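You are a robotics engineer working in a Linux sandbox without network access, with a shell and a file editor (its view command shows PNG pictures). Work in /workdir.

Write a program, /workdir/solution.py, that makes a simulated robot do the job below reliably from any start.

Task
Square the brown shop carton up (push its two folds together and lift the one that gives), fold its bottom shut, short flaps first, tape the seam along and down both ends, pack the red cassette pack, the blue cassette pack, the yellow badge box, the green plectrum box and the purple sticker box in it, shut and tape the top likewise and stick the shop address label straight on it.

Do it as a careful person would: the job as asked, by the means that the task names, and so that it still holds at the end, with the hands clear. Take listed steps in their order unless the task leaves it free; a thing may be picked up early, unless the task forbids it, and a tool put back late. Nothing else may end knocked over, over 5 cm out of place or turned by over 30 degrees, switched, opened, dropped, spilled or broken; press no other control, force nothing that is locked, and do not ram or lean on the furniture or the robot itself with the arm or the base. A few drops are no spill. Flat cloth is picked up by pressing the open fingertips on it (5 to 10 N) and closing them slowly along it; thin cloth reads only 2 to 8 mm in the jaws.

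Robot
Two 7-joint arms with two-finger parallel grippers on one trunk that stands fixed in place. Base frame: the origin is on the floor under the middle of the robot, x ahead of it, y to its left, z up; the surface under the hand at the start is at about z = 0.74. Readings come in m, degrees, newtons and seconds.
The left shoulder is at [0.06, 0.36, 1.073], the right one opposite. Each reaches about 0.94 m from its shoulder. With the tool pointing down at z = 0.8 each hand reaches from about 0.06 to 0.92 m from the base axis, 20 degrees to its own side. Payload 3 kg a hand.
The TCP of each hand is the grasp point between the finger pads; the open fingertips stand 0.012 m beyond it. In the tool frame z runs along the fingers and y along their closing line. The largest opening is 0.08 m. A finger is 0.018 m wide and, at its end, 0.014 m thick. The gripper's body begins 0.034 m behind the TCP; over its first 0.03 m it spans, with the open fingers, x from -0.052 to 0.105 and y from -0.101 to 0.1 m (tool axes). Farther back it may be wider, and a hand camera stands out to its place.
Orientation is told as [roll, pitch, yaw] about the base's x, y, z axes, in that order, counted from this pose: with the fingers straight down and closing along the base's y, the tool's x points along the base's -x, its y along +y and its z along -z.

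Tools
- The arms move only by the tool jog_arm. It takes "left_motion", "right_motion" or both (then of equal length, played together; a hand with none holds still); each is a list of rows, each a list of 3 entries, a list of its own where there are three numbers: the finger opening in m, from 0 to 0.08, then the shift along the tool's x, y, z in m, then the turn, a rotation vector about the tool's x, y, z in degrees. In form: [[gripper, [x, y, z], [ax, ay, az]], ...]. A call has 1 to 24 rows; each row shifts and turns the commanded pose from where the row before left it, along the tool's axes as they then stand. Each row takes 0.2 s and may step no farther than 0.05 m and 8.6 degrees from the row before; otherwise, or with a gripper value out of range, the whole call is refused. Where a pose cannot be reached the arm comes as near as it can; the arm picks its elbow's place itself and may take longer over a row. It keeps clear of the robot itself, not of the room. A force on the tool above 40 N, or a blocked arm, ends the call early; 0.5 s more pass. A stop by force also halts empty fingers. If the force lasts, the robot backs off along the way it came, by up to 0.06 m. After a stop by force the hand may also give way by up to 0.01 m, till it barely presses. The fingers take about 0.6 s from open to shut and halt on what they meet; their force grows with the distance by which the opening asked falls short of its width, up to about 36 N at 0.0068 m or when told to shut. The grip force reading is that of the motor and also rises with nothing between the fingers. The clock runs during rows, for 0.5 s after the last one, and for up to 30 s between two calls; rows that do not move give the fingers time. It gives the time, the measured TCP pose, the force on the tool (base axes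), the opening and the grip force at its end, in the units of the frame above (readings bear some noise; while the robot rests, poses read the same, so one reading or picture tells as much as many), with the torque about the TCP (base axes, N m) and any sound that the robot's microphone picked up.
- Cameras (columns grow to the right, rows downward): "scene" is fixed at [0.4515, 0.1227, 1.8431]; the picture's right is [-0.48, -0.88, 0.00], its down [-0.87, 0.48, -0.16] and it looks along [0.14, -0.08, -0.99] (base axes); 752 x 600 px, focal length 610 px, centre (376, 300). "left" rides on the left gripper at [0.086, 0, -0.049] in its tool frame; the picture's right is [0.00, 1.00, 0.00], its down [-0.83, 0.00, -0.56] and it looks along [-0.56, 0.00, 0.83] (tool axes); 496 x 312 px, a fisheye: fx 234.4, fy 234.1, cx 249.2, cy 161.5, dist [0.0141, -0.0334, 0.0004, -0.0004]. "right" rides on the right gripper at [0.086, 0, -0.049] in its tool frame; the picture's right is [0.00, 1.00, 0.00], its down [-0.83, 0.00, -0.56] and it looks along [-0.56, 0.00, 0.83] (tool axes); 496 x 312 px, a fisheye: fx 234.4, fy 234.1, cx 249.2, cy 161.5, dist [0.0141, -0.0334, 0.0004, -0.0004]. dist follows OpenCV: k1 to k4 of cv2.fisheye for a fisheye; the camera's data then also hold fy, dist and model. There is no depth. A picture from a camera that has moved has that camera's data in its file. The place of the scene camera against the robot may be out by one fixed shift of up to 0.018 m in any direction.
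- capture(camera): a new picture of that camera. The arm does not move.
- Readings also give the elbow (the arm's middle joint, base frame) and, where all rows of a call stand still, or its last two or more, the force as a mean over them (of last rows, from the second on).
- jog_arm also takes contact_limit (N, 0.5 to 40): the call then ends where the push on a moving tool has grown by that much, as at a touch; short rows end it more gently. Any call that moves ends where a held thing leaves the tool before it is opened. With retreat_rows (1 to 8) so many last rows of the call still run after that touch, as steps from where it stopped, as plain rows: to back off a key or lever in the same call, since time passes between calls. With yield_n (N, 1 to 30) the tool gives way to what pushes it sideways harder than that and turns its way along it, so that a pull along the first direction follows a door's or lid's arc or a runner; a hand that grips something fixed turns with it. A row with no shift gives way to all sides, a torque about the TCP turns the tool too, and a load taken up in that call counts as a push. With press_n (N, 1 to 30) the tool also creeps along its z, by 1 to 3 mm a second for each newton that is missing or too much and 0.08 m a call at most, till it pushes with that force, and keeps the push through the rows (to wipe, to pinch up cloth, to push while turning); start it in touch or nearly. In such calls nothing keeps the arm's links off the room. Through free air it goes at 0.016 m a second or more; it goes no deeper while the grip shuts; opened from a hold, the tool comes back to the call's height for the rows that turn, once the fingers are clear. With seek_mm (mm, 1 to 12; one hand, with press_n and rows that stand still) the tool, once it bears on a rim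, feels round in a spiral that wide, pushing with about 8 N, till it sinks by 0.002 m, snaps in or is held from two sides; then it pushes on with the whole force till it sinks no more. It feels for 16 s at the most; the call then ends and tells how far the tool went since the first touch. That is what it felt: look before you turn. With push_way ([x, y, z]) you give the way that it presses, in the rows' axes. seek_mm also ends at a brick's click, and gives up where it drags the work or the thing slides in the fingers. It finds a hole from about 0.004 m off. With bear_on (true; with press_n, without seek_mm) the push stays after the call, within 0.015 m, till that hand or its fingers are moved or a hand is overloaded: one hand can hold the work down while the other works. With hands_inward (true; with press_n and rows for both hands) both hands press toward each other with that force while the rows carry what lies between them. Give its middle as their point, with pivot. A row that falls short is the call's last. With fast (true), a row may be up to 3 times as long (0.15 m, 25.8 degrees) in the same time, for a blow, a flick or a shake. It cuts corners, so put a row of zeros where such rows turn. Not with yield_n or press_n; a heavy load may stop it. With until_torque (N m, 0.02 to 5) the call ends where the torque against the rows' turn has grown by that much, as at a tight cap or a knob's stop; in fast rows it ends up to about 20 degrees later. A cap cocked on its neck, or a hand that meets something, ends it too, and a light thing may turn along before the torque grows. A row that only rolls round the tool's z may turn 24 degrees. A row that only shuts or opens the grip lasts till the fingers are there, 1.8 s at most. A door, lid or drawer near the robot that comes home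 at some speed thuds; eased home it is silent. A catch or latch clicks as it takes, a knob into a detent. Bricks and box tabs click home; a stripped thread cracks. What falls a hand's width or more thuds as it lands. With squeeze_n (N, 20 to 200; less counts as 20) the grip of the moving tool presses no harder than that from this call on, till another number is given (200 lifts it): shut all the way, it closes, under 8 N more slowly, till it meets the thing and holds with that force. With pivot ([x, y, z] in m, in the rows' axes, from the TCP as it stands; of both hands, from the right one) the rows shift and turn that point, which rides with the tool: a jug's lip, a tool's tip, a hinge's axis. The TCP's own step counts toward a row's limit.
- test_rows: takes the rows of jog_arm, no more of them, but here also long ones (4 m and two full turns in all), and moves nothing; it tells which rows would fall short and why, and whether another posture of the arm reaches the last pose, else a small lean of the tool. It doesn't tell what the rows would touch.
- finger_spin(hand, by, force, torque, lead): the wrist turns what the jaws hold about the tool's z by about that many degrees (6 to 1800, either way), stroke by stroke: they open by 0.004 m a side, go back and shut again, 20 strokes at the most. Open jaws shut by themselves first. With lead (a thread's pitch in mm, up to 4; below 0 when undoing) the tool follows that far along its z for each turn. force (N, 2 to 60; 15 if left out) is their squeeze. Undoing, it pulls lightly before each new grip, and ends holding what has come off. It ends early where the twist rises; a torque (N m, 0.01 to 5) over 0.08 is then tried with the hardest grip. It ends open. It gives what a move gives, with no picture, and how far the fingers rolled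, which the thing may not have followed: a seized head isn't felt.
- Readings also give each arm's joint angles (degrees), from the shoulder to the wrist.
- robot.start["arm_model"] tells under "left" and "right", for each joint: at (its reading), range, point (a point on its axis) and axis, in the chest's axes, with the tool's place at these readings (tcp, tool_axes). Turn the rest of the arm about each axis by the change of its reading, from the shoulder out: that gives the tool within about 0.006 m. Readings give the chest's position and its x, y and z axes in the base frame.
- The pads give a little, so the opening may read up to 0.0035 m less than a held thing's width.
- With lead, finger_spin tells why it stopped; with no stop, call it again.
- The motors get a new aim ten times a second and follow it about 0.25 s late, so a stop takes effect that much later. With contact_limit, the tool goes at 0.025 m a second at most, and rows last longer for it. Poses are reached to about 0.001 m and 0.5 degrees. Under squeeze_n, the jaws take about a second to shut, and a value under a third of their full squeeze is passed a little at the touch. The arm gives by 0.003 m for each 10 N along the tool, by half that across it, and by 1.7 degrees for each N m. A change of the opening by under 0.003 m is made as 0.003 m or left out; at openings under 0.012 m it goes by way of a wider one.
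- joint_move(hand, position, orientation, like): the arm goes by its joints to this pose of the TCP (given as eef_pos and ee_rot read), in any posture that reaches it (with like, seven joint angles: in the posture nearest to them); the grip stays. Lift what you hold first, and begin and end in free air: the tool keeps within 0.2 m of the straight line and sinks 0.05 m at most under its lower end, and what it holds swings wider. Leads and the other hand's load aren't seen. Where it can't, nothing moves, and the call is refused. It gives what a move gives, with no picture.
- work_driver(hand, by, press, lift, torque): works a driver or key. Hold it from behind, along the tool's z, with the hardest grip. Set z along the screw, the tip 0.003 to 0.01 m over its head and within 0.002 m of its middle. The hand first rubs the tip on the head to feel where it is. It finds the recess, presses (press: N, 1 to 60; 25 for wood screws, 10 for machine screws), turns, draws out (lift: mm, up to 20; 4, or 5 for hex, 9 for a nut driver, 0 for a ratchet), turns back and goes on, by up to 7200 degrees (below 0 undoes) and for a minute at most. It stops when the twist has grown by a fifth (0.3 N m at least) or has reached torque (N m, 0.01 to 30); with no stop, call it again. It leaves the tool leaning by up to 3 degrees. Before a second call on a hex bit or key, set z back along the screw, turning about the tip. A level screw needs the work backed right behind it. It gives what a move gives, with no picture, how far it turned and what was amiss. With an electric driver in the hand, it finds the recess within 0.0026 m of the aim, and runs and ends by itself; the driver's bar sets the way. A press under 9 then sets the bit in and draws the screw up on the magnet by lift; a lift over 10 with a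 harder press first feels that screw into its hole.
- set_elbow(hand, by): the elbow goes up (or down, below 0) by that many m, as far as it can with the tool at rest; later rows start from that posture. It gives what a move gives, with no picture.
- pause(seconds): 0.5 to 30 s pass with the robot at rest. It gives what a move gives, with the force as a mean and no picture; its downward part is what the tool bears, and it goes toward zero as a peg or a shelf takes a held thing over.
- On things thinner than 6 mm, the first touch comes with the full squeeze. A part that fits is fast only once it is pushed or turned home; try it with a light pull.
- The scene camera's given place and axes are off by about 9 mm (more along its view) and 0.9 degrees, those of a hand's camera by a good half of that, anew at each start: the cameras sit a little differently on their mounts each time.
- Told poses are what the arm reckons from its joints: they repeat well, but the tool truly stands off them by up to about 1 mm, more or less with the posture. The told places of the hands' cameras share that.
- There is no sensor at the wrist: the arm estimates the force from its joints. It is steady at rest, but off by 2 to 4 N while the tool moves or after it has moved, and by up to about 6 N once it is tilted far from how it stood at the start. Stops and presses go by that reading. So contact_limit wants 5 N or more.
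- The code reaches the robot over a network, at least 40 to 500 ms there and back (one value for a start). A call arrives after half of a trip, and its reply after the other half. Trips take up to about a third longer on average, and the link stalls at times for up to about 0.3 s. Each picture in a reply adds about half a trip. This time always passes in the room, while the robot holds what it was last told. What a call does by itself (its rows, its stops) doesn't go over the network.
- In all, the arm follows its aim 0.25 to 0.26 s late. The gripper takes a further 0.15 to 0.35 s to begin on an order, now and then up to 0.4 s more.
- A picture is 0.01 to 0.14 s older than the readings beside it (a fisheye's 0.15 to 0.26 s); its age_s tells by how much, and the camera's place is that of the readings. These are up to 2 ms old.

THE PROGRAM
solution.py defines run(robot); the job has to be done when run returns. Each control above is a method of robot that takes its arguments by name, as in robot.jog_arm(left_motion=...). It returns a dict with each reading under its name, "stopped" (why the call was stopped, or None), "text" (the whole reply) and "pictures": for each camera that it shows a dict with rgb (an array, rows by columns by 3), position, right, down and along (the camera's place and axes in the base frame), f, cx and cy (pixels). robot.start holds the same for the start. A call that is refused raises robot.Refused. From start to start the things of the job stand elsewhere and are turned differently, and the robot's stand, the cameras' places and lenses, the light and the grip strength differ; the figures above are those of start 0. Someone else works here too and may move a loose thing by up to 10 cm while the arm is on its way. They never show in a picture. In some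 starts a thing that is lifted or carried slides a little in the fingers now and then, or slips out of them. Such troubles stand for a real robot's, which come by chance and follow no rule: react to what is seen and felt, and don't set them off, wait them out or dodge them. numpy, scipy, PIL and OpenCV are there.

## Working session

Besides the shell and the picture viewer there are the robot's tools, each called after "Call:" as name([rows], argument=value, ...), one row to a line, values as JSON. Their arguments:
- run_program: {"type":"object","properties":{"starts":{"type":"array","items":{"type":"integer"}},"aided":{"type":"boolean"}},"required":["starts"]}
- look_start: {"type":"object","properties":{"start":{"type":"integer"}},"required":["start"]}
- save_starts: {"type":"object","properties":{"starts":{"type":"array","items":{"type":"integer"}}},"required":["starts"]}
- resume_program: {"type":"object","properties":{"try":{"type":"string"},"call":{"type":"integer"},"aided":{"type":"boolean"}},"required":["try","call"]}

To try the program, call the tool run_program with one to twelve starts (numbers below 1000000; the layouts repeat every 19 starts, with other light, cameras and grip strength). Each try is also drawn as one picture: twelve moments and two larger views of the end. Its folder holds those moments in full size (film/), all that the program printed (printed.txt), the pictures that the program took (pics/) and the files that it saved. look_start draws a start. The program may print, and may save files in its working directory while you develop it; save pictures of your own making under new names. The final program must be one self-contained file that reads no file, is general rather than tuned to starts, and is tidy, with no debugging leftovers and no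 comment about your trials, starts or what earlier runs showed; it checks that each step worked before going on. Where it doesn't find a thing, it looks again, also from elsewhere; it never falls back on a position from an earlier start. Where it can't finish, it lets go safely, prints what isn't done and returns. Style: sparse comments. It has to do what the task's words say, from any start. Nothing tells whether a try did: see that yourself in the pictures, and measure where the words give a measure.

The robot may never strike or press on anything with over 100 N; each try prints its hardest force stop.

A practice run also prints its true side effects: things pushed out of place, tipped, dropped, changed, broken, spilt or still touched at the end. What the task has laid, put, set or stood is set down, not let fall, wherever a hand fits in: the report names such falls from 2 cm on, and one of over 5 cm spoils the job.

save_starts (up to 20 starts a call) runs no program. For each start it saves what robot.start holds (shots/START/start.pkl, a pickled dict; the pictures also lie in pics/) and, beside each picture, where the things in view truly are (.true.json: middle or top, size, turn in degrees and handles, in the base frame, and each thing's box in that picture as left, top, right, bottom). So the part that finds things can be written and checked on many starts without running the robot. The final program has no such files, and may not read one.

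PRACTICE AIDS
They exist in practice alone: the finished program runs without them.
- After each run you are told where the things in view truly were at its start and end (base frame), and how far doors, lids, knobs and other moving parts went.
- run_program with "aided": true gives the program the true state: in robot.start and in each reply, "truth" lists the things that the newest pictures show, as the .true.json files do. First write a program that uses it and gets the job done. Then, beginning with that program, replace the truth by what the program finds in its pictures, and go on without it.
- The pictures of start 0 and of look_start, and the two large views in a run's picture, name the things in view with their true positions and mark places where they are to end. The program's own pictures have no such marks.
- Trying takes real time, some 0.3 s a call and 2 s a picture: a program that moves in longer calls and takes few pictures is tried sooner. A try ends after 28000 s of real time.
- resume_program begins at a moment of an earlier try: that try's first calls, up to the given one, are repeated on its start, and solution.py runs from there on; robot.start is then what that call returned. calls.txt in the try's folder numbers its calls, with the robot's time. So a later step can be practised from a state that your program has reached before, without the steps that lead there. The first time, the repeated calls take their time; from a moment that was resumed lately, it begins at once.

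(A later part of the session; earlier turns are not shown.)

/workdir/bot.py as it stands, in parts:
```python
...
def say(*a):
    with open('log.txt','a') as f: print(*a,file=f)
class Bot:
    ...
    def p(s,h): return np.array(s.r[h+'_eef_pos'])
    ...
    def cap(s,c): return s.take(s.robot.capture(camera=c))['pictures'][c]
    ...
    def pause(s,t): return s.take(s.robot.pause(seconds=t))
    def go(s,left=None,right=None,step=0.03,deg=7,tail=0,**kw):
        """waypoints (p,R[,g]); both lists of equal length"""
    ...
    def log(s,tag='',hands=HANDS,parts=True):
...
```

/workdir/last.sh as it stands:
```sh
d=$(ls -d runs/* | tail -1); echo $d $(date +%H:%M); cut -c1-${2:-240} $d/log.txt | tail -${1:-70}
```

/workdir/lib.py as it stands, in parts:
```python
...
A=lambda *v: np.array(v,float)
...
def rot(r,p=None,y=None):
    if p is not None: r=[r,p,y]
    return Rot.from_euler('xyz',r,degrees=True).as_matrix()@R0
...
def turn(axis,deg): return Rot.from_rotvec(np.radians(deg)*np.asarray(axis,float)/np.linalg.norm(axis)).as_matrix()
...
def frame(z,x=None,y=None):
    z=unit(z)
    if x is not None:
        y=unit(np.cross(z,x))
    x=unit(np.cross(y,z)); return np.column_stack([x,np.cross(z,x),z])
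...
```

```bash
cd /workdir
cat > solution.py <<'EOF'
import sys; sys.path.insert(0,'/workdir')
from bot import *
def run(robot):
    b=Bot(robot)
    b.go(left=(A(0.48,0.3,1.0),rot(0,10,0)),right=(A(0.5,-0.2,1.0),rot(0,20,0)),step=0.045);b.cap('right')
    def fr():
        t=b.T['inside']; a=np.radians(t['yaw']); u=A(np.cos(a),np.sin(a),0); v=np.cross(Z,u); c=A(*t['top'])+0.042*v; c[2]=0.74
        return c,u,v
    c,u,v=fr()
    L0=c-0.11*u
    I=np.interp
    def poses(th,d,dz=0):
        t=np.radians(th); sh=0.16*(1-np.cos(np.radians(min(th,75))))
        L=L0+sh*u
        RL=turn(v,-I(th,[40,75],[0,30]))@frame(-Z,x=-u); RR=turn(v,-I(th,[25,80],[0,38]))@frame(-Z,x=u)
        tl=np.radians(I(th,[40,75],[0,30]))
        pl=L+(d-0.003*np.sin(t))*u+(0.001+0.018*np.sin(tl))*Z-RL@A(-0.009,0,0.012)
        K=L+u*(0.22+0.16*np.cos(t)-d)+Z*(0.003+0.16*np.sin(t)+0.003*np.sin(t)+dz)
        pr=K-RR@A(-0.009,0,I(th,[2,45,80],[0.005,0.003,-0.008]))
        return (pl,RL),(pr,RR)
    l,r=poses(2,-0.01); say(l[1][:,2],poses(75,0)[0][1][:,2],poses(75,0)[1][1][:,2])
    b.go(left=(l[0]+0.1*Z,l[1],0.03),right=(r[0]+0.1*Z,r[1],0.03),step=0.045,deg=8)
    b.go(left=l,right=r); b.cap('scene')
    l,r=poses(2,0.011); b.go(left=l,right=r,step=0.004,tail=1); b.log('squeeze')
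    for seq in [[(5,0.011),(10,0.007),(16,0.005),(24,0.003)],[(35,0.003),(45,0.002),(55,0.002)],[(65,0.002),(75,0.002)]]:
        P=[poses(*s) for s in seq]
        b.go(left=[p[0] for p in P],right=[p[1] for p in P],step=0.008,deg=4); b.log(f'th{seq[-1][0]}')
    b.go(right=poses(80,0,-0.001)[1],left=(b.cmd['left'][0]-0.03*u+0.01*Z,None),step=0.008); b.log('left away')
    b.go(left=(b.cmd['left'][0]-0.1*u+0.12*Z,None)); b.cap('left'); b.cap('scene')
    for top in [110,125,135,145]:
        for th in [90,100,top]:
            b.go(right=[poses(x,0,-0.002)[1] for x in (th-5,th)],step=0.01); 
        b.log(f'th{th}',['right'])
        b.go(right=[poses(x,0,0)[1] for x in np.arange(top,79,-5)],step=0.01); b.log('back80',['right'])
    b.go(right=(b.cmd['right'][0]+0.05*u+0.05*Z,None),step=0.01); b.log('off',['right'])
    b.pause(20); b.log('wait',['right']); b.cap('scene')
EOF
```

```text
(no output)
```

Call:
run_program(starts=[17], aided=true)

```text
start 17: the program ran to its end; ended at 83 s after 33 calls; force stops 1, the hardest at 40 N; side effects: none; picture: runs/011_start17/film.png
truly, at the start (base frame, m): brown shop carton middle [0.472, 0.066, 0.742], turned -92.0 degrees; red cassette pack middle [0.381, 0.33, 0.775], turned -93.0 degrees; brown shop carton inside top [0.43, 0.068, 0.823], turned -92.0 degrees; blue cassette pack middle [0.549, 0.438, 0.775], turned 129.0 degrees; yellow badge box middle [0.57, 0.323, 0.757], turned 136.0 degrees; green plectrum box middle [0.79, -0.01, 0.753], turned 125.0 degrees; purple sticker box middle [0.768, -0.171, 0.755], turned -30.0 degrees; shop address label middle [0.677, 0.302, 0.815], turned -74.0 degrees; brown shop carton back top flap middle [0.555, -0.097, 0.751], turned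 to 0.0 degrees (shut 90.0, open 0.0); brown shop carton back wall middle [0.466, -0.094, 0.751], turned to 178.0 degrees (shut 90.0, open 0.0); brown shop carton right top flap middle [0.55, -0.127, 0.745], turned to -0.0 degrees (shut 90.0, open 0.0); brown shop carton right wall middle [0.465, -0.124, 0.745], turned to 2.0 degrees (shut 90.0, open 0.0); brown shop carton front top flap middle [0.561, 0.063, 0.742], turned to 0.0 degrees (shut 90.0, open 0.0); brown shop carton left top flap middle [0.558, 0.093, 0.748], turned to 0.0 degrees (shut 90.0, open 0.0); brown shop carton left wall middle [0.473, 0.096, 0.748], turned to 2.0 degrees (shut 90.0, open 0.0); brown shop carton back bottom flap middle [0.377, -0.09, 0.751], turned to 0.0 degrees (shut 90.0, open 0.0)
truly, at the end (base frame, m): brown shop carton middle [0.465, 0.007, 0.742], turned -95.0 degrees; red cassette pack middle [0.381, 0.33, 0.775], turned -93.0 degrees; yellow badge box middle [0.57, 0.323, 0.757], turned 136.0 degrees; green plectrum box middle [0.79, -0.01, 0.753], turned 125.0 degrees; purple sticker box middle [0.768, -0.171, 0.755], turned -30.0 degrees; shop address label middle [0.677, 0.302, 0.815], turned -74.0 degrees; brown shop carton back wall middle [0.451, -0.148, 0.782], turned to 166.7 degrees (shut 90.0, open 0.0); brown shop carton right wall middle [0.448, -0.181, 0.76], turned to 13.3 degrees (shut 90.0, open 0.0); brown shop carton back top flap middle [0.54, -0.156, 0.782], turned to 0.0 degrees (shut 90.0, open 0.0); brown shop carton right top flap middle [0.533, -0.188, 0.76], turned to -0.0 degrees (shut 90.0, open 0.0); brown shop carton back bottom flap middle [0.363, -0.14, 0.782], turned to 0.0 degrees (shut 90.0, open 0.0); brown shop carton right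 bottom flap middle [0.364, -0.173, 0.76], turned to -0.1 degrees (shut 90.0, open 0.0); brown shop carton left wall middle [0.468, 0.04, 0.764], turned to 13.3 degrees (shut 90.0, open 0.0); brown shop carton left bottom flap middle [0.383, 0.047, 0.764], turned to 0.0 degrees (shut 90.0, open 0.0); brown shop carton left top flap middle [0.552, 0.032, 0.764], turned to 0.0 degrees (shut 90.0, open 0.0); label feeder middle [0.702, 0.31, 0.777], turned -74.0 degrees
truly, parts that move: brown shop carton back top flap turns from 90 (shut) to 0 (open) degrees: 0 at the start, 0 to 0 on the way, 0 at the end; brown shop carton back wall turns from 90 (shut) to 0 (open) degrees: 178 at the start, 118.9 to 178 on the way, 166.7 at the end; brown shop carton right top flap turns from 90 (shut) to 0 (open) degrees: -0 at the start, -0 to -0 on the way, -0 at the end; brown shop carton right wall turns from 90 (shut) to 0 (open) degrees: 2 at the start, 2 to 13.3 on the way, 13.3 at the end; brown shop carton front top flap turns from 90 (shut) to 0 (open) degrees: 0 at the start, 0 to 0.8 on the way, 0.8 at the end; brown shop carton left top flap turns from 90 (shut) to 0 (open) degrees: 0 at the start, 0 to 0 on the way, 0 at the end; brown shop carton left wall turns from 90 (shut) to 0 (open) degrees: 2 at the start, 2 to 61.1 on the way, 13.3 at the end; brown shop carton back bottom flap turns from 90 (shut) to 0 (open) degrees: 0 at the start, 0 to 0 on the way, 0 at the end
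```

```bash
cd /workdir; ./last.sh
```

```text
runs/011_start17 22:05
[ 0.  0. -1.] [-0.01744975 -0.49969541 -0.8660254 ] [-0.0197901  -0.56671443 -0.82367658]
9.8 squeeze |L 476,185,752 F0,27,4 w30 |R 462,-212,754 F-3,-29,4 w30 | BT0 BW178 FB0 FT0 LB0 LT0 LW2 RB-0 in[0.43, 0.068, 0.824] -92.0
12.2 th24 |L 476,173,752 F-2,6,0 w30 |R 462,-212,812 F-0,-5,0 w30 | BB0 BW156 FB0 FT0 LB0 LT0 LW24 RB-0 in[0.429, 0.055, 0.824] -92.0
14.8 th55 |L 474,122,754 F-2,5,1 w30 |R 462,-212,881 F-3,-7,4 w30 | BB0 BT0 BW124 FB0 LB0 LT0 LW56 RB-0 in[0.428, -0.001, 0.826] -92.0
   STOP stopped in row 4 (left hand): the force on the tool passed its limit at 40 N (the readings are from after the 
16.1 th75 |L 474,109,755 F-1,2,1 w30 |R 462,-213,890 F-0,-2,-1 w30 | BB0 BT0 BW119 FB0 LB0 LT0 LW61 RB-0 in[0.427, -0.014, 0.826] -92.0
17.5 left away |L 474,137,764 F-1,0,3 w30 |R 463,-202,902 F-1,-1,-2 w30 | BB0 BT0 BW167 FB1 FT1 LB0 LT0 LW13 in[0.423, 0.011, 0.823] -95.0
23.9 th110 |R 465,-120,894 F-0,-1,-1 w30 | BB0 BT0 BW167 FT1 LW13 RB-0 RT-0 RW13 in[0.423, 0.011, 0.823] -95.0
27.1 back80 |R 463,-202,902 F-0,0,-0 w30 | BB0 BT0 BW167 LB0 LW13 RB-0 RT-0 RW13 in[0.423, 0.011, 0.823] -95.0
32.1 th125 |R 467,-83,874 F-0,0,-1 w30 | BB0 BT0 BW167 FT1 LW13 RB-0 RT-0 RW13 in[0.423, 0.011, 0.823] -95.0
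36.5 back80 |R 463,-202,903 F-1,-0,-1 w30 | BB0 BT0 BW167 LB0 LW13 RB-0 RT-0 RW13 in[0.423, 0.011, 0.823] -95.0
42.1 th135 |R 467,-62,855 F-0,1,0 w30 | BB0 BT0 BW167 FB1 FT1 LT0 LW13 RW13 in[0.423, 0.011, 0.823] -95.0
47.3 back80 |R 463,-202,903 F-1,1,-1 w30 | BB0 BT0 BW167 LB0 LW13 RB-0 RT-0 RW13 in[0.423, 0.011, 0.823] -95.0
53.3 th145 |R 468,-44,834 F0,2,-0 w30 | BB0 BT0 BW167 FB1 FT1 LB0 LT0 LW13 in[0.423, 0.011, 0.823] -95.0
59.9 back80 |R 462,-203,903 F-1,1,-2 w30 | BB0 BT0 BW167 LB0 LW13 RB-0 RT-0 RW13 in[0.423, 0.011, 0.823] -95.0
62.1 off |R 460,-253,953 F-1,1,-0 w30 | BB0 BT0 BW167 LB0 LW13 RB-0 RT-0 RW13 in[0.423, 0.011, 0.823] -95.0
82.7 wait |R 461,-253,953 F-2,1,-0 w30 | BB0 BT0 BW167 LB0 LW13 RB-0 RT-0 RW13 in[0.423, 0.011, 0.823] -95.0
```

```bash
cd /workdir; python3 - <<'EOF'
s=open('solution.py').read()
s=s.replace("(0.001+0.018*np.sin(tl))*Z","(I(th,[5,24,45,70],[0.0012,0.003,0.004,0.008])+0.018*np.sin(tl))*Z")
s=s.replace("[(65,0.002),(75,0.002)]]","[(60,0.002)],[(65,0.002)],[(70,0.002)],[(75,0.002)]]")
open('solution.py','w').write(s)
EOF
```

```text
(no output)
```

Call:
run_program(starts=[17], aided=true)

```text
start 17: the program ran to its end; ended at 85 s after 36 calls; force stops 0; side effects: none; picture: runs/012_start17/film.png
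truly, at the start (base frame, m): brown shop carton middle [0.472, 0.066, 0.742], turned -92.0 degrees; red cassette pack middle [0.381, 0.33, 0.775], turned -93.0 degrees; brown shop carton inside top [0.43, 0.068, 0.823], turned -92.0 degrees; blue cassette pack middle [0.549, 0.438, 0.775], turned 129.0 degrees; yellow badge box middle [0.57, 0.323, 0.757], turned 136.0 degrees; green plectrum box middle [0.79, -0.01, 0.753], turned 125.0 degrees; purple sticker box middle [0.768, -0.171, 0.755], turned -30.0 degrees; shop address label middle [0.677, 0.302, 0.815], turned -74.0 degrees; brown shop carton back top flap middle [0.555, -0.097, 0.751], turned to 0.0 degrees (shut 90.0, open 0.0); brown shop carton back wall middle [0.466, -0.094, 0.751], turned to 178.0 degrees (shut 90.0, open 0.0); brown shop carton right top flap middle [0.55, -0.127, 0.745], turned to -0.0 degrees (shut 90.0, open 0.0); brown shop carton right wall middle [0.465, -0.124, 0.745], turned to 2.0 degrees (shut 90.0, open 0.0); brown shop carton front top flap middle [0.561, 0.063, 0.742], turned to 0.0 degrees (shut 90.0, open 0.0); brown shop carton left top flap middle [0.558, 0.093, 0.748], turned to 0.0 degrees (shut 90.0, open 0.0); brown shop carton left wall middle [0.473, 0.096, 0.748], turned to 2.0 degrees (shut 90.0, open 0.0); brown shop carton back bottom flap middle [0.377, -0.09, 0.751], turned to 0.0 degrees (shut 90.0, open 0.0)
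truly, at the end (base frame, m): brown shop carton middle [0.468, 0.002, 0.742], turned -91.0 degrees; red cassette pack middle [0.381, 0.33, 0.775], turned -93.0 degrees; brown shop carton inside top [0.426, 0.003, 0.823], turned -91.0 degrees; yellow badge box middle [0.57, 0.323, 0.757], turned 136.0 degrees; green plectrum box middle [0.79, -0.01, 0.753], turned 125.0 degrees; purple sticker box middle [0.768, -0.171, 0.755], turned -30.0 degrees; shop address label middle [0.677, 0.302, 0.815], turned -74.0 degrees; brown shop carton back wall middle [0.466, -0.15, 0.795], turned to 162.0 degrees (shut 90.0, open 0.0); brown shop carton right wall middle [0.465, -0.185, 0.767], turned to 18.0 degrees (shut 90.0, open 0.0); brown shop carton left wall middle [0.469, 0.037, 0.77], turned to 18.0 degrees (shut 90.0, open 0.0); brown shop carton back bottom flap middle [0.377, -0.148, 0.795], turned to 0.0 degrees (shut 90.0, open 0.0); brown shop carton back top flap middle [0.554, -0.151, 0.795], turned to 0.0 degrees (shut 90.0, open 0.0); brown shop carton right bottom flap middle [0.38, -0.183, 0.767], turned to -0.0 degrees (shut 90.0, open 0.0); brown shop carton right top flap middle [0.55, -0.186, 0.767], turned to 0.0 degrees (shut 90.0, open 0.0); brown shop carton left top flap middle [0.554, 0.035, 0.77], turned to 0.1 degrees (shut 90.0, open 0.0); brown shop carton left bottom flap middle [0.384, 0.038, 0.77], turned to 0.1 degrees (shut 90.0, open 0.0)
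truly, parts that move: brown shop carton back top flap turns from 90 (shut) to 0 (open) degrees: 0 at the start, 0 to 0 on the way, 0 at the end; brown shop carton back wall turns from 90 (shut) to 0 (open) degrees: 178 at the start, 104.1 to 178 on the way, 162 at the end; brown shop carton right top flap turns from 90 (shut) to 0 (open) degrees: -0 at the start, -0 to -0 on the way, 0 at the end; brown shop carton right wall turns from 90 (shut) to 0 (open) degrees: 2 at the start, 2 to 18 on the way, 18 at the end; brown shop carton front top flap turns from 90 (shut) to 0 (open) degrees: 0 at the start, 0 to 0.1 on the way, 0 at the end; brown shop carton left top flap turns from 90 (shut) to 0 (open) degrees: 0 at the start, 0 to 0.1 on the way, 0.1 at the end; brown shop carton left wall turns from 90 (shut) to 0 (open) degrees: 2 at the start, 2 to 75.9 on the way, 18 at the end; brown shop carton back bottom flap turns from 90 (shut) to 0 (open) degrees: 0 at the start, 0 to 0 on the way, 0 at the end
```

```bash
cd /workdir; ./last.sh
```

```text
runs/012_start17 22:07
[ 0.  0. -1.] [-0.01744975 -0.49969541 -0.8660254 ] [-0.0197901  -0.56671443 -0.82367658]
8.9 squeeze |L 476,185,753 F0,24,5 w30 |R 462,-212,754 F-3,-28,4 w30 | BB0 BT0 BW178 FB0 LB0 LT0 LW2 RB-0 in[0.43, 0.068, 0.823] -92.0
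11.3 th24 |L 475,173,754 F0,5,0 w30 |R 461,-213,812 F0,-6,0 w30 | BT0 BW156 FB0 FT0 LB0 LT0 LW24 RB-0 in[0.429, 0.055, 0.824] -92.0
14.0 th55 |L 473,122,760 F-0,6,1 w30 |R 463,-212,880 F-2,-5,3 w30 | BB0 BT0 BW124 FB0 LB0 LT0 LW56 RB-0 in[0.427, -0.001, 0.828] -92.0
15.1 th60 |L 473,112,761 F-0,3,0 w30 |R 463,-212,888 F-2,-7,6 w30 | BB0 BT0 BW119 FB0 LB0 LT0 LW61 RB-0 in[0.427, -0.013, 0.829] -92.0
16.1 th65 |L 473,101,762 F-2,5,1 w30 |R 462,-213,894 F-1,-7,5 w30 | BB0 BT0 BW114 FB0 LB0 LT0 LW66 RB-0 in[0.426, -0.025, 0.83] -92.0
17.1 th70 |L 472,89,763 F-1,9,1 w30 |R 463,-213,899 F-2,-7,9 w30 | BB0 BT0 BW109 FB0 LB0 LT0 LW71 RB-0 in[0.426, -0.038, 0.831] -92.0
18.1 th75 |L 473,77,764 F-3,10,2 w30 |R 463,-214,904 F-3,-7,13 w30 | BB0 BT0 BW104 FT0 LB0 LT0 LW76 RB-0 in[0.426, -0.051, 0.832] -92.0
19.4 left away |L 473,103,773 F-1,1,1 w30 |R 462,-203,902 F-1,-1,0 w30 | BB0 BT0 BW109 FB0 LB0 LT0 LW71 RB-0 in[0.426, -0.027, 0.837] -92.0
26.5 th110 |R 465,-120,893 F0,0,-1 w30 | BB0 BT0 BW162 FB0 LW18 RB-0 RT0 RW18 in[0.426, 0.003, 0.823] -91.0
29.7 back80 |R 463,-202,902 F0,1,-2 w30 | BB0 BT0 BW162 LT0 LW18 RB-0 RT0 RW18 in[0.426, 0.003, 0.823] -91.0
34.7 th125 |R 467,-83,873 F-1,0,-2 w30 | BB0 BT0 BW162 LB0 LW18 RB-0 RT0 RW18 in[0.426, 0.003, 0.823] -91.0
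39.1 back80 |R 463,-203,903 F-1,1,0 w30 | BB0 BT0 BW162 LT0 LW18 RB-0 RT0 RW18 in[0.426, 0.003, 0.823] -91.0
44.7 th135 |R 468,-62,855 F-1,0,-1 w30 | BB0 BT0 BW162 FT0 LB0 LT0 LW18 RW18 in[0.426, 0.003, 0.823] -91.0
49.9 back80 |R 463,-202,903 F-0,1,-1 w30 | BB0 BT0 BW162 LT0 LW18 RB-0 RT0 RW18 in[0.426, 0.003, 0.823] -91.0
55.9 th145 |R 468,-44,833 F-1,-0,1 w30 | BB0 BT0 BW162 FB0 FT0 LB0 LT0 LW18 in[0.426, 0.003, 0.823] -91.0
62.5 back80 |R 463,-203,902 F-1,1,0 w30 | BB0 BT0 BW162 LT0 LW18 RB-0 RT0 RW18 in[0.426, 0.003, 0.823] -91.0
64.7 off |R 460,-253,953 F-0,0,-1 w30 | BB0 BT0 BW162 LT0 LW18 RB-0 RT0 RW18 in[0.426, 0.003, 0.823] -91.0
85.3 wait |R 461,-253,953 F0,-0,-1 w30 | BB0 BT0 BW162 LT0 LW18 RB-0 RT0 RW18 in[0.426, 0.003, 0.823] -91.0
```

```bash
cd /workdir; python3 - <<'EOF'
s=open('solution.py').read()
s=s.replace("min(th,75)","min(th,84)").replace("I(th,[40,75],[0,30])","I(th,[45,80],[0,32])").replace("I(th,[25,80],[0,38])","I(th,[20,80],[0,48])")
s=s.replace("[0.0012,0.003,0.004,0.008]","[0.0012,0.003,0.003,0.003]").replace("[0.005,0.003,-0.008]","[0.005,0.003,0.002]")
s=s.replace("[(60,0.002)],[(65,0.002)],[(70,0.002)],[(75,0.002)]]","[(60,0.002),(65,0.001)],[(70,0.001),(75,0.001)],[(80,0.001),(84,0.001)]]")
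s=s.replace("right=poses(80,0,-0.001)[1],left=(b.cmd['left'][0]-0.03*u+0.01*Z,None)","right=poses(86,0,-0.002)[1],left=(b.cmd['left'][0]-0.03*u,None)")
s=s.replace("for top in [110,125,135,145]:\n        for th in [90,100,top]:\n            b.go(right=[poses(x,0,-0.002)[1] for x in (th-5,th)],step=0.01); ","for top in [100,110,120,130,140]:\n        b.go(right=[poses(x,0,-0.002)[1] for x in np.arange(90,top+1,5)],step=0.01)")
s=s.replace("np.arange(top,79,-5)","np.arange(top,84,-5)")
open('solution.py','w').write(s)
EOF
```

```text
(no output)
```

Call:
run_program(starts=[17], aided=true)

```text
start 17: the program crashed; ended at 24 s after 16 calls; force stops 0; side effects: shop carton right is still touched; shop carton back is still touched; picture: runs/013_start17/film.png
truly, at the start (base frame, m): brown shop carton middle [0.472, 0.066, 0.742], turned -92.0 degrees; red cassette pack middle [0.381, 0.33, 0.775], turned -93.0 degrees; brown shop carton inside top [0.43, 0.068, 0.823], turned -92.0 degrees; blue cassette pack middle [0.549, 0.438, 0.775], turned 129.0 degrees; yellow badge box middle [0.57, 0.323, 0.757], turned 136.0 degrees; green plectrum box middle [0.79, -0.01, 0.753], turned 125.0 degrees; purple sticker box middle [0.768, -0.171, 0.755], turned -30.0 degrees; shop address label middle [0.677, 0.302, 0.815], turned -74.0 degrees; brown shop carton back top flap middle [0.555, -0.097, 0.751], turned to 0.0 degrees (shut 90.0, open 0.0); brown shop carton back wall middle [0.466, -0.094, 0.751], turned to 178.0 degrees (shut 90.0, open 0.0); brown shop carton right top flap middle [0.55, -0.127, 0.745], turned to -0.0 degrees (shut 90.0, open 0.0); brown shop carton right wall middle [0.465, -0.124, 0.745], turned to 2.0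 degrees (shut 90.0, open 0.0); brown shop carton front top flap middle [0.561, 0.063, 0.742], turned to 0.0 degrees (shut 90.0, open 0.0); brown shop carton left top flap middle [0.558, 0.093, 0.748], turned to 0.0 degrees (shut 90.0, open 0.0); brown shop carton left wall middle [0.473, 0.096, 0.748], turned to 2.0 degrees (shut 90.0, open 0.0); brown shop carton back bottom flap middle [0.377, -0.09, 0.751], turned to 0.0 degrees (shut 90.0, open 0.0)
truly, at the end (base frame, m): brown shop carton middle [0.468, -0.07, 0.742], turned -92.0 degrees; red cassette pack middle [0.381, 0.33, 0.775], turned -93.0 degrees; green plectrum box middle [0.79, -0.01, 0.753], turned 125.0 degrees; purple sticker box middle [0.768, -0.171, 0.755], turned -30.0 degrees; shop address label middle [0.677, 0.302, 0.815], turned -74.0 degrees; brown shop carton right wall middle [0.464, -0.172, 0.823], turned to 96.9 degrees (shut 90.0, open 0.0); brown shop carton back wall middle [0.468, -0.05, 0.904], turned to 83.1 degrees (shut 90.0, open 0.0); brown shop carton right top flap middle [0.549, -0.175, 0.823], turned to -0.0 degrees (shut 90.0, open 0.0); brown shop carton right bottom flap middle [0.379, -0.169, 0.823], turned to -0.0 degrees (shut 90.0, open 0.0); brown shop carton left wall middle [0.472, 0.052, 0.823], turned to 96.9 degrees (shut 90.0, open 0.0); brown shop carton back top flap middle [0.557, -0.053, 0.904], turned to 0.1 degrees (shut 90.0, open 0.0); brown shop carton back bottom flap middle [0.379, -0.047, 0.904], turned to 0.0 degrees (shut 90.0, open 0.0); brown shop carton left bottom flap middle [0.387, 0.055, 0.823], turned to 0.0 degrees (shut 90.0, open 0.0); brown shop carton left top flap middle [0.557, 0.049, 0.823], turned to 0.0 degrees (shut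 90.0, open 0.0); brown shop carton front top flap middle [0.556, -0.073, 0.742], turned to 0.1 degrees (shut 90.0, open 0.0); brown shop carton front bottom flap middle [0.379, -0.067, 0.742], turned to 0.0 degrees (shut 90.0, open 0.0)
truly, parts that move: brown shop carton back top flap turns from 90 (shut) to 0 (open) degrees: 0 at the start, 0 to 0.1 on the way, 0.1 at the end; brown shop carton back wall turns from 90 (shut) to 0 (open) degrees: 178 at the start, 83.1 to 178 on the way, 83.1 at the end; brown shop carton right top flap turns from 90 (shut) to 0 (open) degrees: -0 at the start, -0 to -0 on the way, -0 at the end; brown shop carton right wall turns from 90 (shut) to 0 (open) degrees: 2 at the start, 2 to 96.9 on the way, 96.9 at the end; brown shop carton front top flap turns from 90 (shut) to 0 (open) degrees: 0 at the start, 0 to 0.1 on the way, 0.1 at the end; brown shop carton left top flap turns from 90 (shut) to 0 (open) degrees: 0 at the start, 0 to 0 on the way, 0 at the end; brown shop carton left wall turns from 90 (shut) to 0 (open) degrees: 2 at the start, 2 to 96.9 on the way, 96.9 at the end; brown shop carton back bottom flap turns from 90 (shut) to 0 (open) degrees: 0 at the start, 0 to 0 on the way, 0 at the end
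Traceback (most recent call last):
  File "solution.py", line 32, in run
    b.log(f'th{th}',['right'])
               ^^
NameError: name 'th' is not defined
```

```bash
cd /workdir; ./last.sh
```

```text
runs/013_start17 22:09
[ 0.  0. -1.] [-0.01607619 -0.46036184 -0.88758579] [-0.02424323 -0.6942352  -0.7193398 ]
9.2 squeeze |L 476,185,752 F-1,27,3 w30 |R 462,-212,753 F-2,-29,2 w30 | BT0 BW178 FB0 FT0 LB0 LT0 LW2 RB-0 in[0.43, 0.068, 0.824] -92.0
11.6 th24 |L 476,173,754 F0,9,-0 w30 |R 462,-211,814 F-0,-8,2 w30 | BB0 BT0 BW155 FT0 LB0 LT0 LW25 RB-0 in[0.429, 0.054, 0.825] -92.0
14.2 th55 |L 474,121,755 F-1,3,-0 w30 |R 462,-209,884 F-2,-4,2 w30 | BB0 BT0 BW123 FT0 LB0 LT0 LW57 RB-0 in[0.427, -0.002, 0.827] -92.0
15.6 th65 |L 473,98,757 F-1,2,1 w30 |R 462,-208,898 F-2,-2,-2 w30 | BB0 BT0 BW112 FT0 LB0 LT0 LW68 RB-0 in[0.426, -0.026, 0.828] -92.0
17.0 th75 |L 472,74,758 F-3,4,1 w30 |R 462,-207,909 F-2,-3,1 w30 | BB0 BT0 BW102 FT0 LB0 LT0 LW78 RB-0 in[0.425, -0.052, 0.829] -92.0
18.4 th84 |L 472,52,758 F-1,9,-1 w30 |R 463,-207,917 F-2,-5,11 w30 | BB0 BT0 BW96 FT0 LB0 LT0 LW84 RB-0 in[0.425, -0.074, 0.83] -92.0
19.8 left away |L 472,79,759 F-3,1,2 w30 |R 463,-202,917 F-4,-5,17 w30 | BB0 BT0 BW98 FB0 LB0 LT0 LW82 RB-0 in[0.425, -0.068, 0.823] -92.0
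```

```bash
cd /workdir; ls; cat lib.py; cat bot.py; cat solution.py; cat last.sh
```

```text
__pycache__
bot.py
last.sh
lib.py
mont.py
orth.py
pics
runs
shots
solution.py
start0
v
import numpy as np, cv2, json, pickle, os
from scipy.spatial.transform import Rotation as Rot
R0=np.diag([-1.,1,-1])
A=lambda *v: np.array(v,float)
X,Y,Z=np.eye(3)
def rot(r,p=None,y=None):
    if p is not None: r=[r,p,y]
    return Rot.from_euler('xyz',r,degrees=True).as_matrix()@R0
def rpy(R): return Rot.from_matrix(R@R0).as_euler('xyz',degrees=True)
def turn(axis,deg): return Rot.from_rotvec(np.radians(deg)*np.asarray(axis,float)/np.linalg.norm(axis)).as_matrix()
def unit(v): v=np.asarray(v,float); return v/np.linalg.norm(v)
def frame(z,x=None,y=None):
    z=unit(z)
    if x is not None:
        y=unit(np.cross(z,x))
    x=unit(np.cross(y,z)); return np.column_stack([x,np.cross(z,x),z])
def project(cam,P):
    P=np.asarray(P,float); M=np.array([cam['right'],cam['down'],cam['along']])
    q=(P-cam['position'])@M.T
    if cam.get('model')=='fisheye':
        r=np.hypot(q[...,0],q[...,1])+1e-12; t=np.arctan2(r,q[...,2]); k=cam['dist']; t2=t*t
        d=t*(1+t2*(k[0]+t2*(k[1]+t2*(k[2]+t2*k[3]))))
        d=np.where(t>1.3,10,d)
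        return np.stack([cam['cx']+cam['f']*d*q[...,0]/r,cam['cy']+cam['fy']*d*q[...,1]/r],-1)
    z=np.maximum(q[...,2],1e-3)
    return np.stack([cam['cx']+cam['f']*q[...,0]/z,cam['cy']+cam['f']*q[...,1]/z],-1)
def ray(cam,uv):
    uv=np.asarray(uv,float); M=np.array([cam['right'],cam['down'],cam['along']])
    a=(uv[...,0]-cam['cx'])/cam['f']; b=(uv[...,1]-cam['cy'])/cam.get('fy',cam['f'])
    if cam.get('model')=='fisheye':
        d=np.hypot(a,b)+1e-12; t=d.copy(); k=cam['dist']
        for _ in range(12):
            t2=t*t; t=d/(1+t2*(k[0]+t2*(k[1]+t2*(k[2]+t2*k[3]))))
        q=np.stack([np.sin(t)*a/d,np.sin(t)*b/d,np.cos(t)],-1)
    else:
        q=np.stack([a,b,np.ones_like(a)],-1); q/=np.linalg.norm(q,axis=-1,keepdims=True)
    return q@M
def onplane(cam,uv,z):
    d=ray(cam,uv); return cam['position']+d*((z-cam['position'][2])/d[...,2])[...,None]
def ortho(cam,o,u,v,w,h,res):
    g=np.asarray(o)+np.arange(int(w/res))[None,:,None]*res*np.asarray(u)+np.arange(int(h/res))[:,None,None]*res*np.asarray(v)
    m=project(cam,g).astype(np.float32)
    return cv2.remap(cam['rgb'],m[...,0],m[...,1],cv2.INTER_CUBIC)
def loadpic(f):
    f=f.rsplit('.',1)[0] if f.endswith(('.png','.json')) else f
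    c=json.load(open(f+'.json'))
    for k in ['position','right','down','along']: c[k]=np.array(c[k])
    c['rgb']=cv2.imread(f+'.png')[...,::-1].copy(); return c
def save(f,rgb): cv2.imwrite(f,np.ascontiguousarray(rgb[...,::-1]))
from lib import *
HANDS=('left','right')
def say(*a):
    with open('log.txt','a') as f: print(*a,file=f)
class Bot:
    def __init__(s,robot):
        s.robot=robot; s.T={}; s.take(robot.start); s.g={h:min(0.08,s.r[h+'_width']) for h in HANDS}
        s.cmd={h:(s.p(h),s.R(h)) for h in HANDS}
    def take(s,r):
        if 'left_eef_pos' in r: s.r=r
        s.seen=set()
        for t in r.get('truth',[]):
            n=t['name'].replace('brown shop carton ','').replace('brown shop ',''); s.T[n]=t; s.seen.add(n)
        return r
    def p(s,h): return np.array(s.r[h+'_eef_pos'])
    def R(s,h): return rot(s.r[h+'_ee_rot'])
    def F(s,h): return np.array(s.r[h+'_force'])
    def cap(s,c): return s.take(s.robot.capture(camera=c))['pictures'][c]
    def jm(s,h,p,R,like=None):
        kw={} if like is None else {'like':[float(v) for v in like]}
        r=s.take(s.robot.joint_move(hand=h,position=[float(v) for v in p],orientation=[float(v) for v in rpy(R)],**kw))
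        s.cmd[h]=(s.p(h),s.R(h)) if r['stopped'] else (np.array(p,float),R); return r
    def pause(s,t): return s.take(s.robot.pause(seconds=t))
    def go(s,left=None,right=None,step=0.03,deg=7,tail=0,**kw):
        """waypoints (p,R[,g]); both lists of equal length"""
        W={h:([w] if isinstance(w,tuple) else w) for h,w in (('left',left),('right',right)) if w is not None}
        cur={h:s.cmd[h] for h in W}; path={h:[] for h in W}
        for k in range(len(next(iter(W.values())))):
            n=1; tg={}
            for h in W:
                w=W[h][k]; p=cur[h][0] if w[0] is None else np.asarray(w[0],float); R=cur[h][1] if w[1] is None else w[1]
                if len(w)>2: s.g[h]=w[2]
                rv=Rot.from_matrix(cur[h][1].T@R).as_rotvec(); tg[h]=(p,R,rv)
                n=max(n,int(np.ceil(np.linalg.norm(p-cur[h][0])/step-0.05)),int(np.ceil(np.degrees(np.linalg.norm(rv))/deg-0.05)))
            for h in W:
                p,R,rv=tg[h]
                for i in range(1,n+1):
                    path[h].append((cur[h][0]+(p-cur[h][0])*i/n,cur[h][1]@Rot.from_rotvec(rv*i/n).as_matrix(),s.g[h]))
                cur[h]=(p,R)
        for h in W: path[h]+=[path[h][-1]]*tail
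        N=len(next(iter(path.values()))); m=int(np.ceil(N/np.ceil(N/24)))
        for i in range(0,N,m):
            args={}
            for h in W:
                p0,Rp=s.cmd[h]; rows=[]
                for p,R,g in path[h][i:i+m]:
                    d=Rp.T@(p-p0); rv=np.degrees(Rot.from_matrix(Rp.T@R).as_rotvec())
                    d*=min(1,0.0495/(np.linalg.norm(d)+1e-9)); rv*=min(1,8.5/(np.linalg.norm(rv)+1e-9))
                    rows.append([float(g),[float(v) for v in d],[float(v) for v in rv]])
                    p0=p0+Rp@d; Rp=Rp@Rot.from_rotvec(np.radians(rv)).as_matrix()
                args[h+'_motion']=rows; s.cmd[h]=(p0,Rp)
            r=s.take(s.robot.jog_arm(**args,**kw))
            if r['stopped']:
                say('   STOP',r['stopped'][:110])
                for h in W: s.cmd[h]=(s.p(h),s.R(h))
                return r
            for h in W:
                e=np.linalg.norm(s.p(h)-path[h][min(N,i+m)-1][0])
                if e>0.004+0.0005*np.linalg.norm(s.F(h)) or 'press_n' in kw or 'yield_n' in kw:
                    say('   off',h,round(e,4),[l for l in r['text'].split('\n') if 'short' in l]); s.cmd[h]=(s.p(h),s.R(h))
        return r
    def extra(s):
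        keys=('time','eef_pos','ee_rot','force','torque','width','joint angles','elbow','chest','joints allow','stops so far','stopped in')
        return [l for l in s.r['text'].split('\n') if not any(k in l.split(':')[0] for k in keys)]
    def log(s,tag='',hands=HANDS,parts=True):
        o=f"{s.r['time']:.1f} {tag}"
        for h in hands: o+=f" |{h[0].upper()} "+','.join(f'{v*1000:.0f}' for v in s.p(h))+' F'+','.join(f'{v:.0f}' for v in s.F(h))+f" w{s.r[h+'_width']*1000:.0f}"
        if parts:
            ab=lambda n:''.join(w[0] for w in n.split()[:2]).upper()
            o+=' | '+' '.join(f"{ab(n)}{t['now']:.0f}" for n,t in sorted(s.T.items()) if 'now' in t and n in s.seen)
            if 'inside' in s.seen: t=s.T['inside']; o+=f" in{t['top']} {t['yaw']}"
        say(o,*s.extra())
import sys; sys.path.insert(0,'/workdir')
from bot import *
def run(robot):
    b=Bot(robot)
    b.go(left=(A(0.48,0.3,1.0),rot(0,10,0)),right=(A(0.5,-0.2,1.0),rot(0,20,0)),step=0.045);b.cap('right')
    def fr():
        t=b.T['inside']; a=np.radians(t['yaw']); u=A(np.cos(a),np.sin(a),0); v=np.cross(Z,u); c=A(*t['top'])+0.042*v; c[2]=0.74
        return c,u,v
    c,u,v=fr()
    L0=c-0.11*u
    I=np.interp
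    def poses(th,d,dz=0):
        t=np.radians(th); sh=0.16*(1-np.cos(np.radians(min(th,84))))
        L=L0+sh*u
        RL=turn(v,-I(th,[45,80],[0,32]))@frame(-Z,x=-u); RR=turn(v,-I(th,[20,80],[0,48]))@frame(-Z,x=u)
        tl=np.radians(I(th,[45,80],[0,32]))
        pl=L+(d-0.003*np.sin(t))*u+(I(th,[5,24,45,70],[0.0012,0.003,0.003,0.003])+0.018*np.sin(tl))*Z-RL@A(-0.009,0,0.012)
        K=L+u*(0.22+0.16*np.cos(t)-d)+Z*(0.003+0.16*np.sin(t)+0.003*np.sin(t)+dz)
        pr=K-RR@A(-0.009,0,I(th,[2,45,80],[0.005,0.003,0.002]))
        return (pl,RL),(pr,RR)
    l,r=poses(2,-0.01); say(l[1][:,2],poses(75,0)[0][1][:,2],poses(75,0)[1][1][:,2])
    b.go(left=(l[0]+0.1*Z,l[1],0.03),right=(r[0]+0.1*Z,r[1],0.03),step=0.045,deg=8)
    b.go(left=l,right=r); b.cap('scene')
    l,r=poses(2,0.011); b.go(left=l,right=r,step=0.004,tail=1); b.log('squeeze')
    for seq in [[(5,0.011),(10,0.007),(16,0.005),(24,0.003)],[(35,0.003),(45,0.002),(55,0.002)],[(60,0.002),(65,0.001)],[(70,0.001),(75,0.001)],[(80,0.001),(84,0.001)]]:
        P=[poses(*s) for s in seq]
        b.go(left=[p[0] for p in P],right=[p[1] for p in P],step=0.008,deg=4); b.log(f'th{seq[-1][0]}')
    b.go(right=poses(86,0,-0.002)[1],left=(b.cmd['left'][0]-0.03*u,None),step=0.008); b.log('left away')
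    b.go(left=(b.cmd['left'][0]-0.1*u+0.12*Z,None)); b.cap('left'); b.cap('scene')
    for top in [100,110,120,130,140]:
        b.go(right=[poses(x,0,-0.002)[1] for x in np.arange(90,top+1,5)],step=0.01)
        b.log(f'th{th}',['right'])
        b.go(right=[poses(x,0,0)[1] for x in np.arange(top,84,-5)],step=0.01); b.log('back80',['right'])
    b.go(right=(b.cmd['right'][0]+0.05*u+0.05*Z,None),step=0.01); b.log('off',['right'])
    b.pause(20); b.log('wait',['right']); b.cap('scene')
d=$(ls -d runs/* | tail -1); echo $d $(date +%H:%M); cut -c1-${2:-240} $d/log.txt | tail -${1:-70}
```

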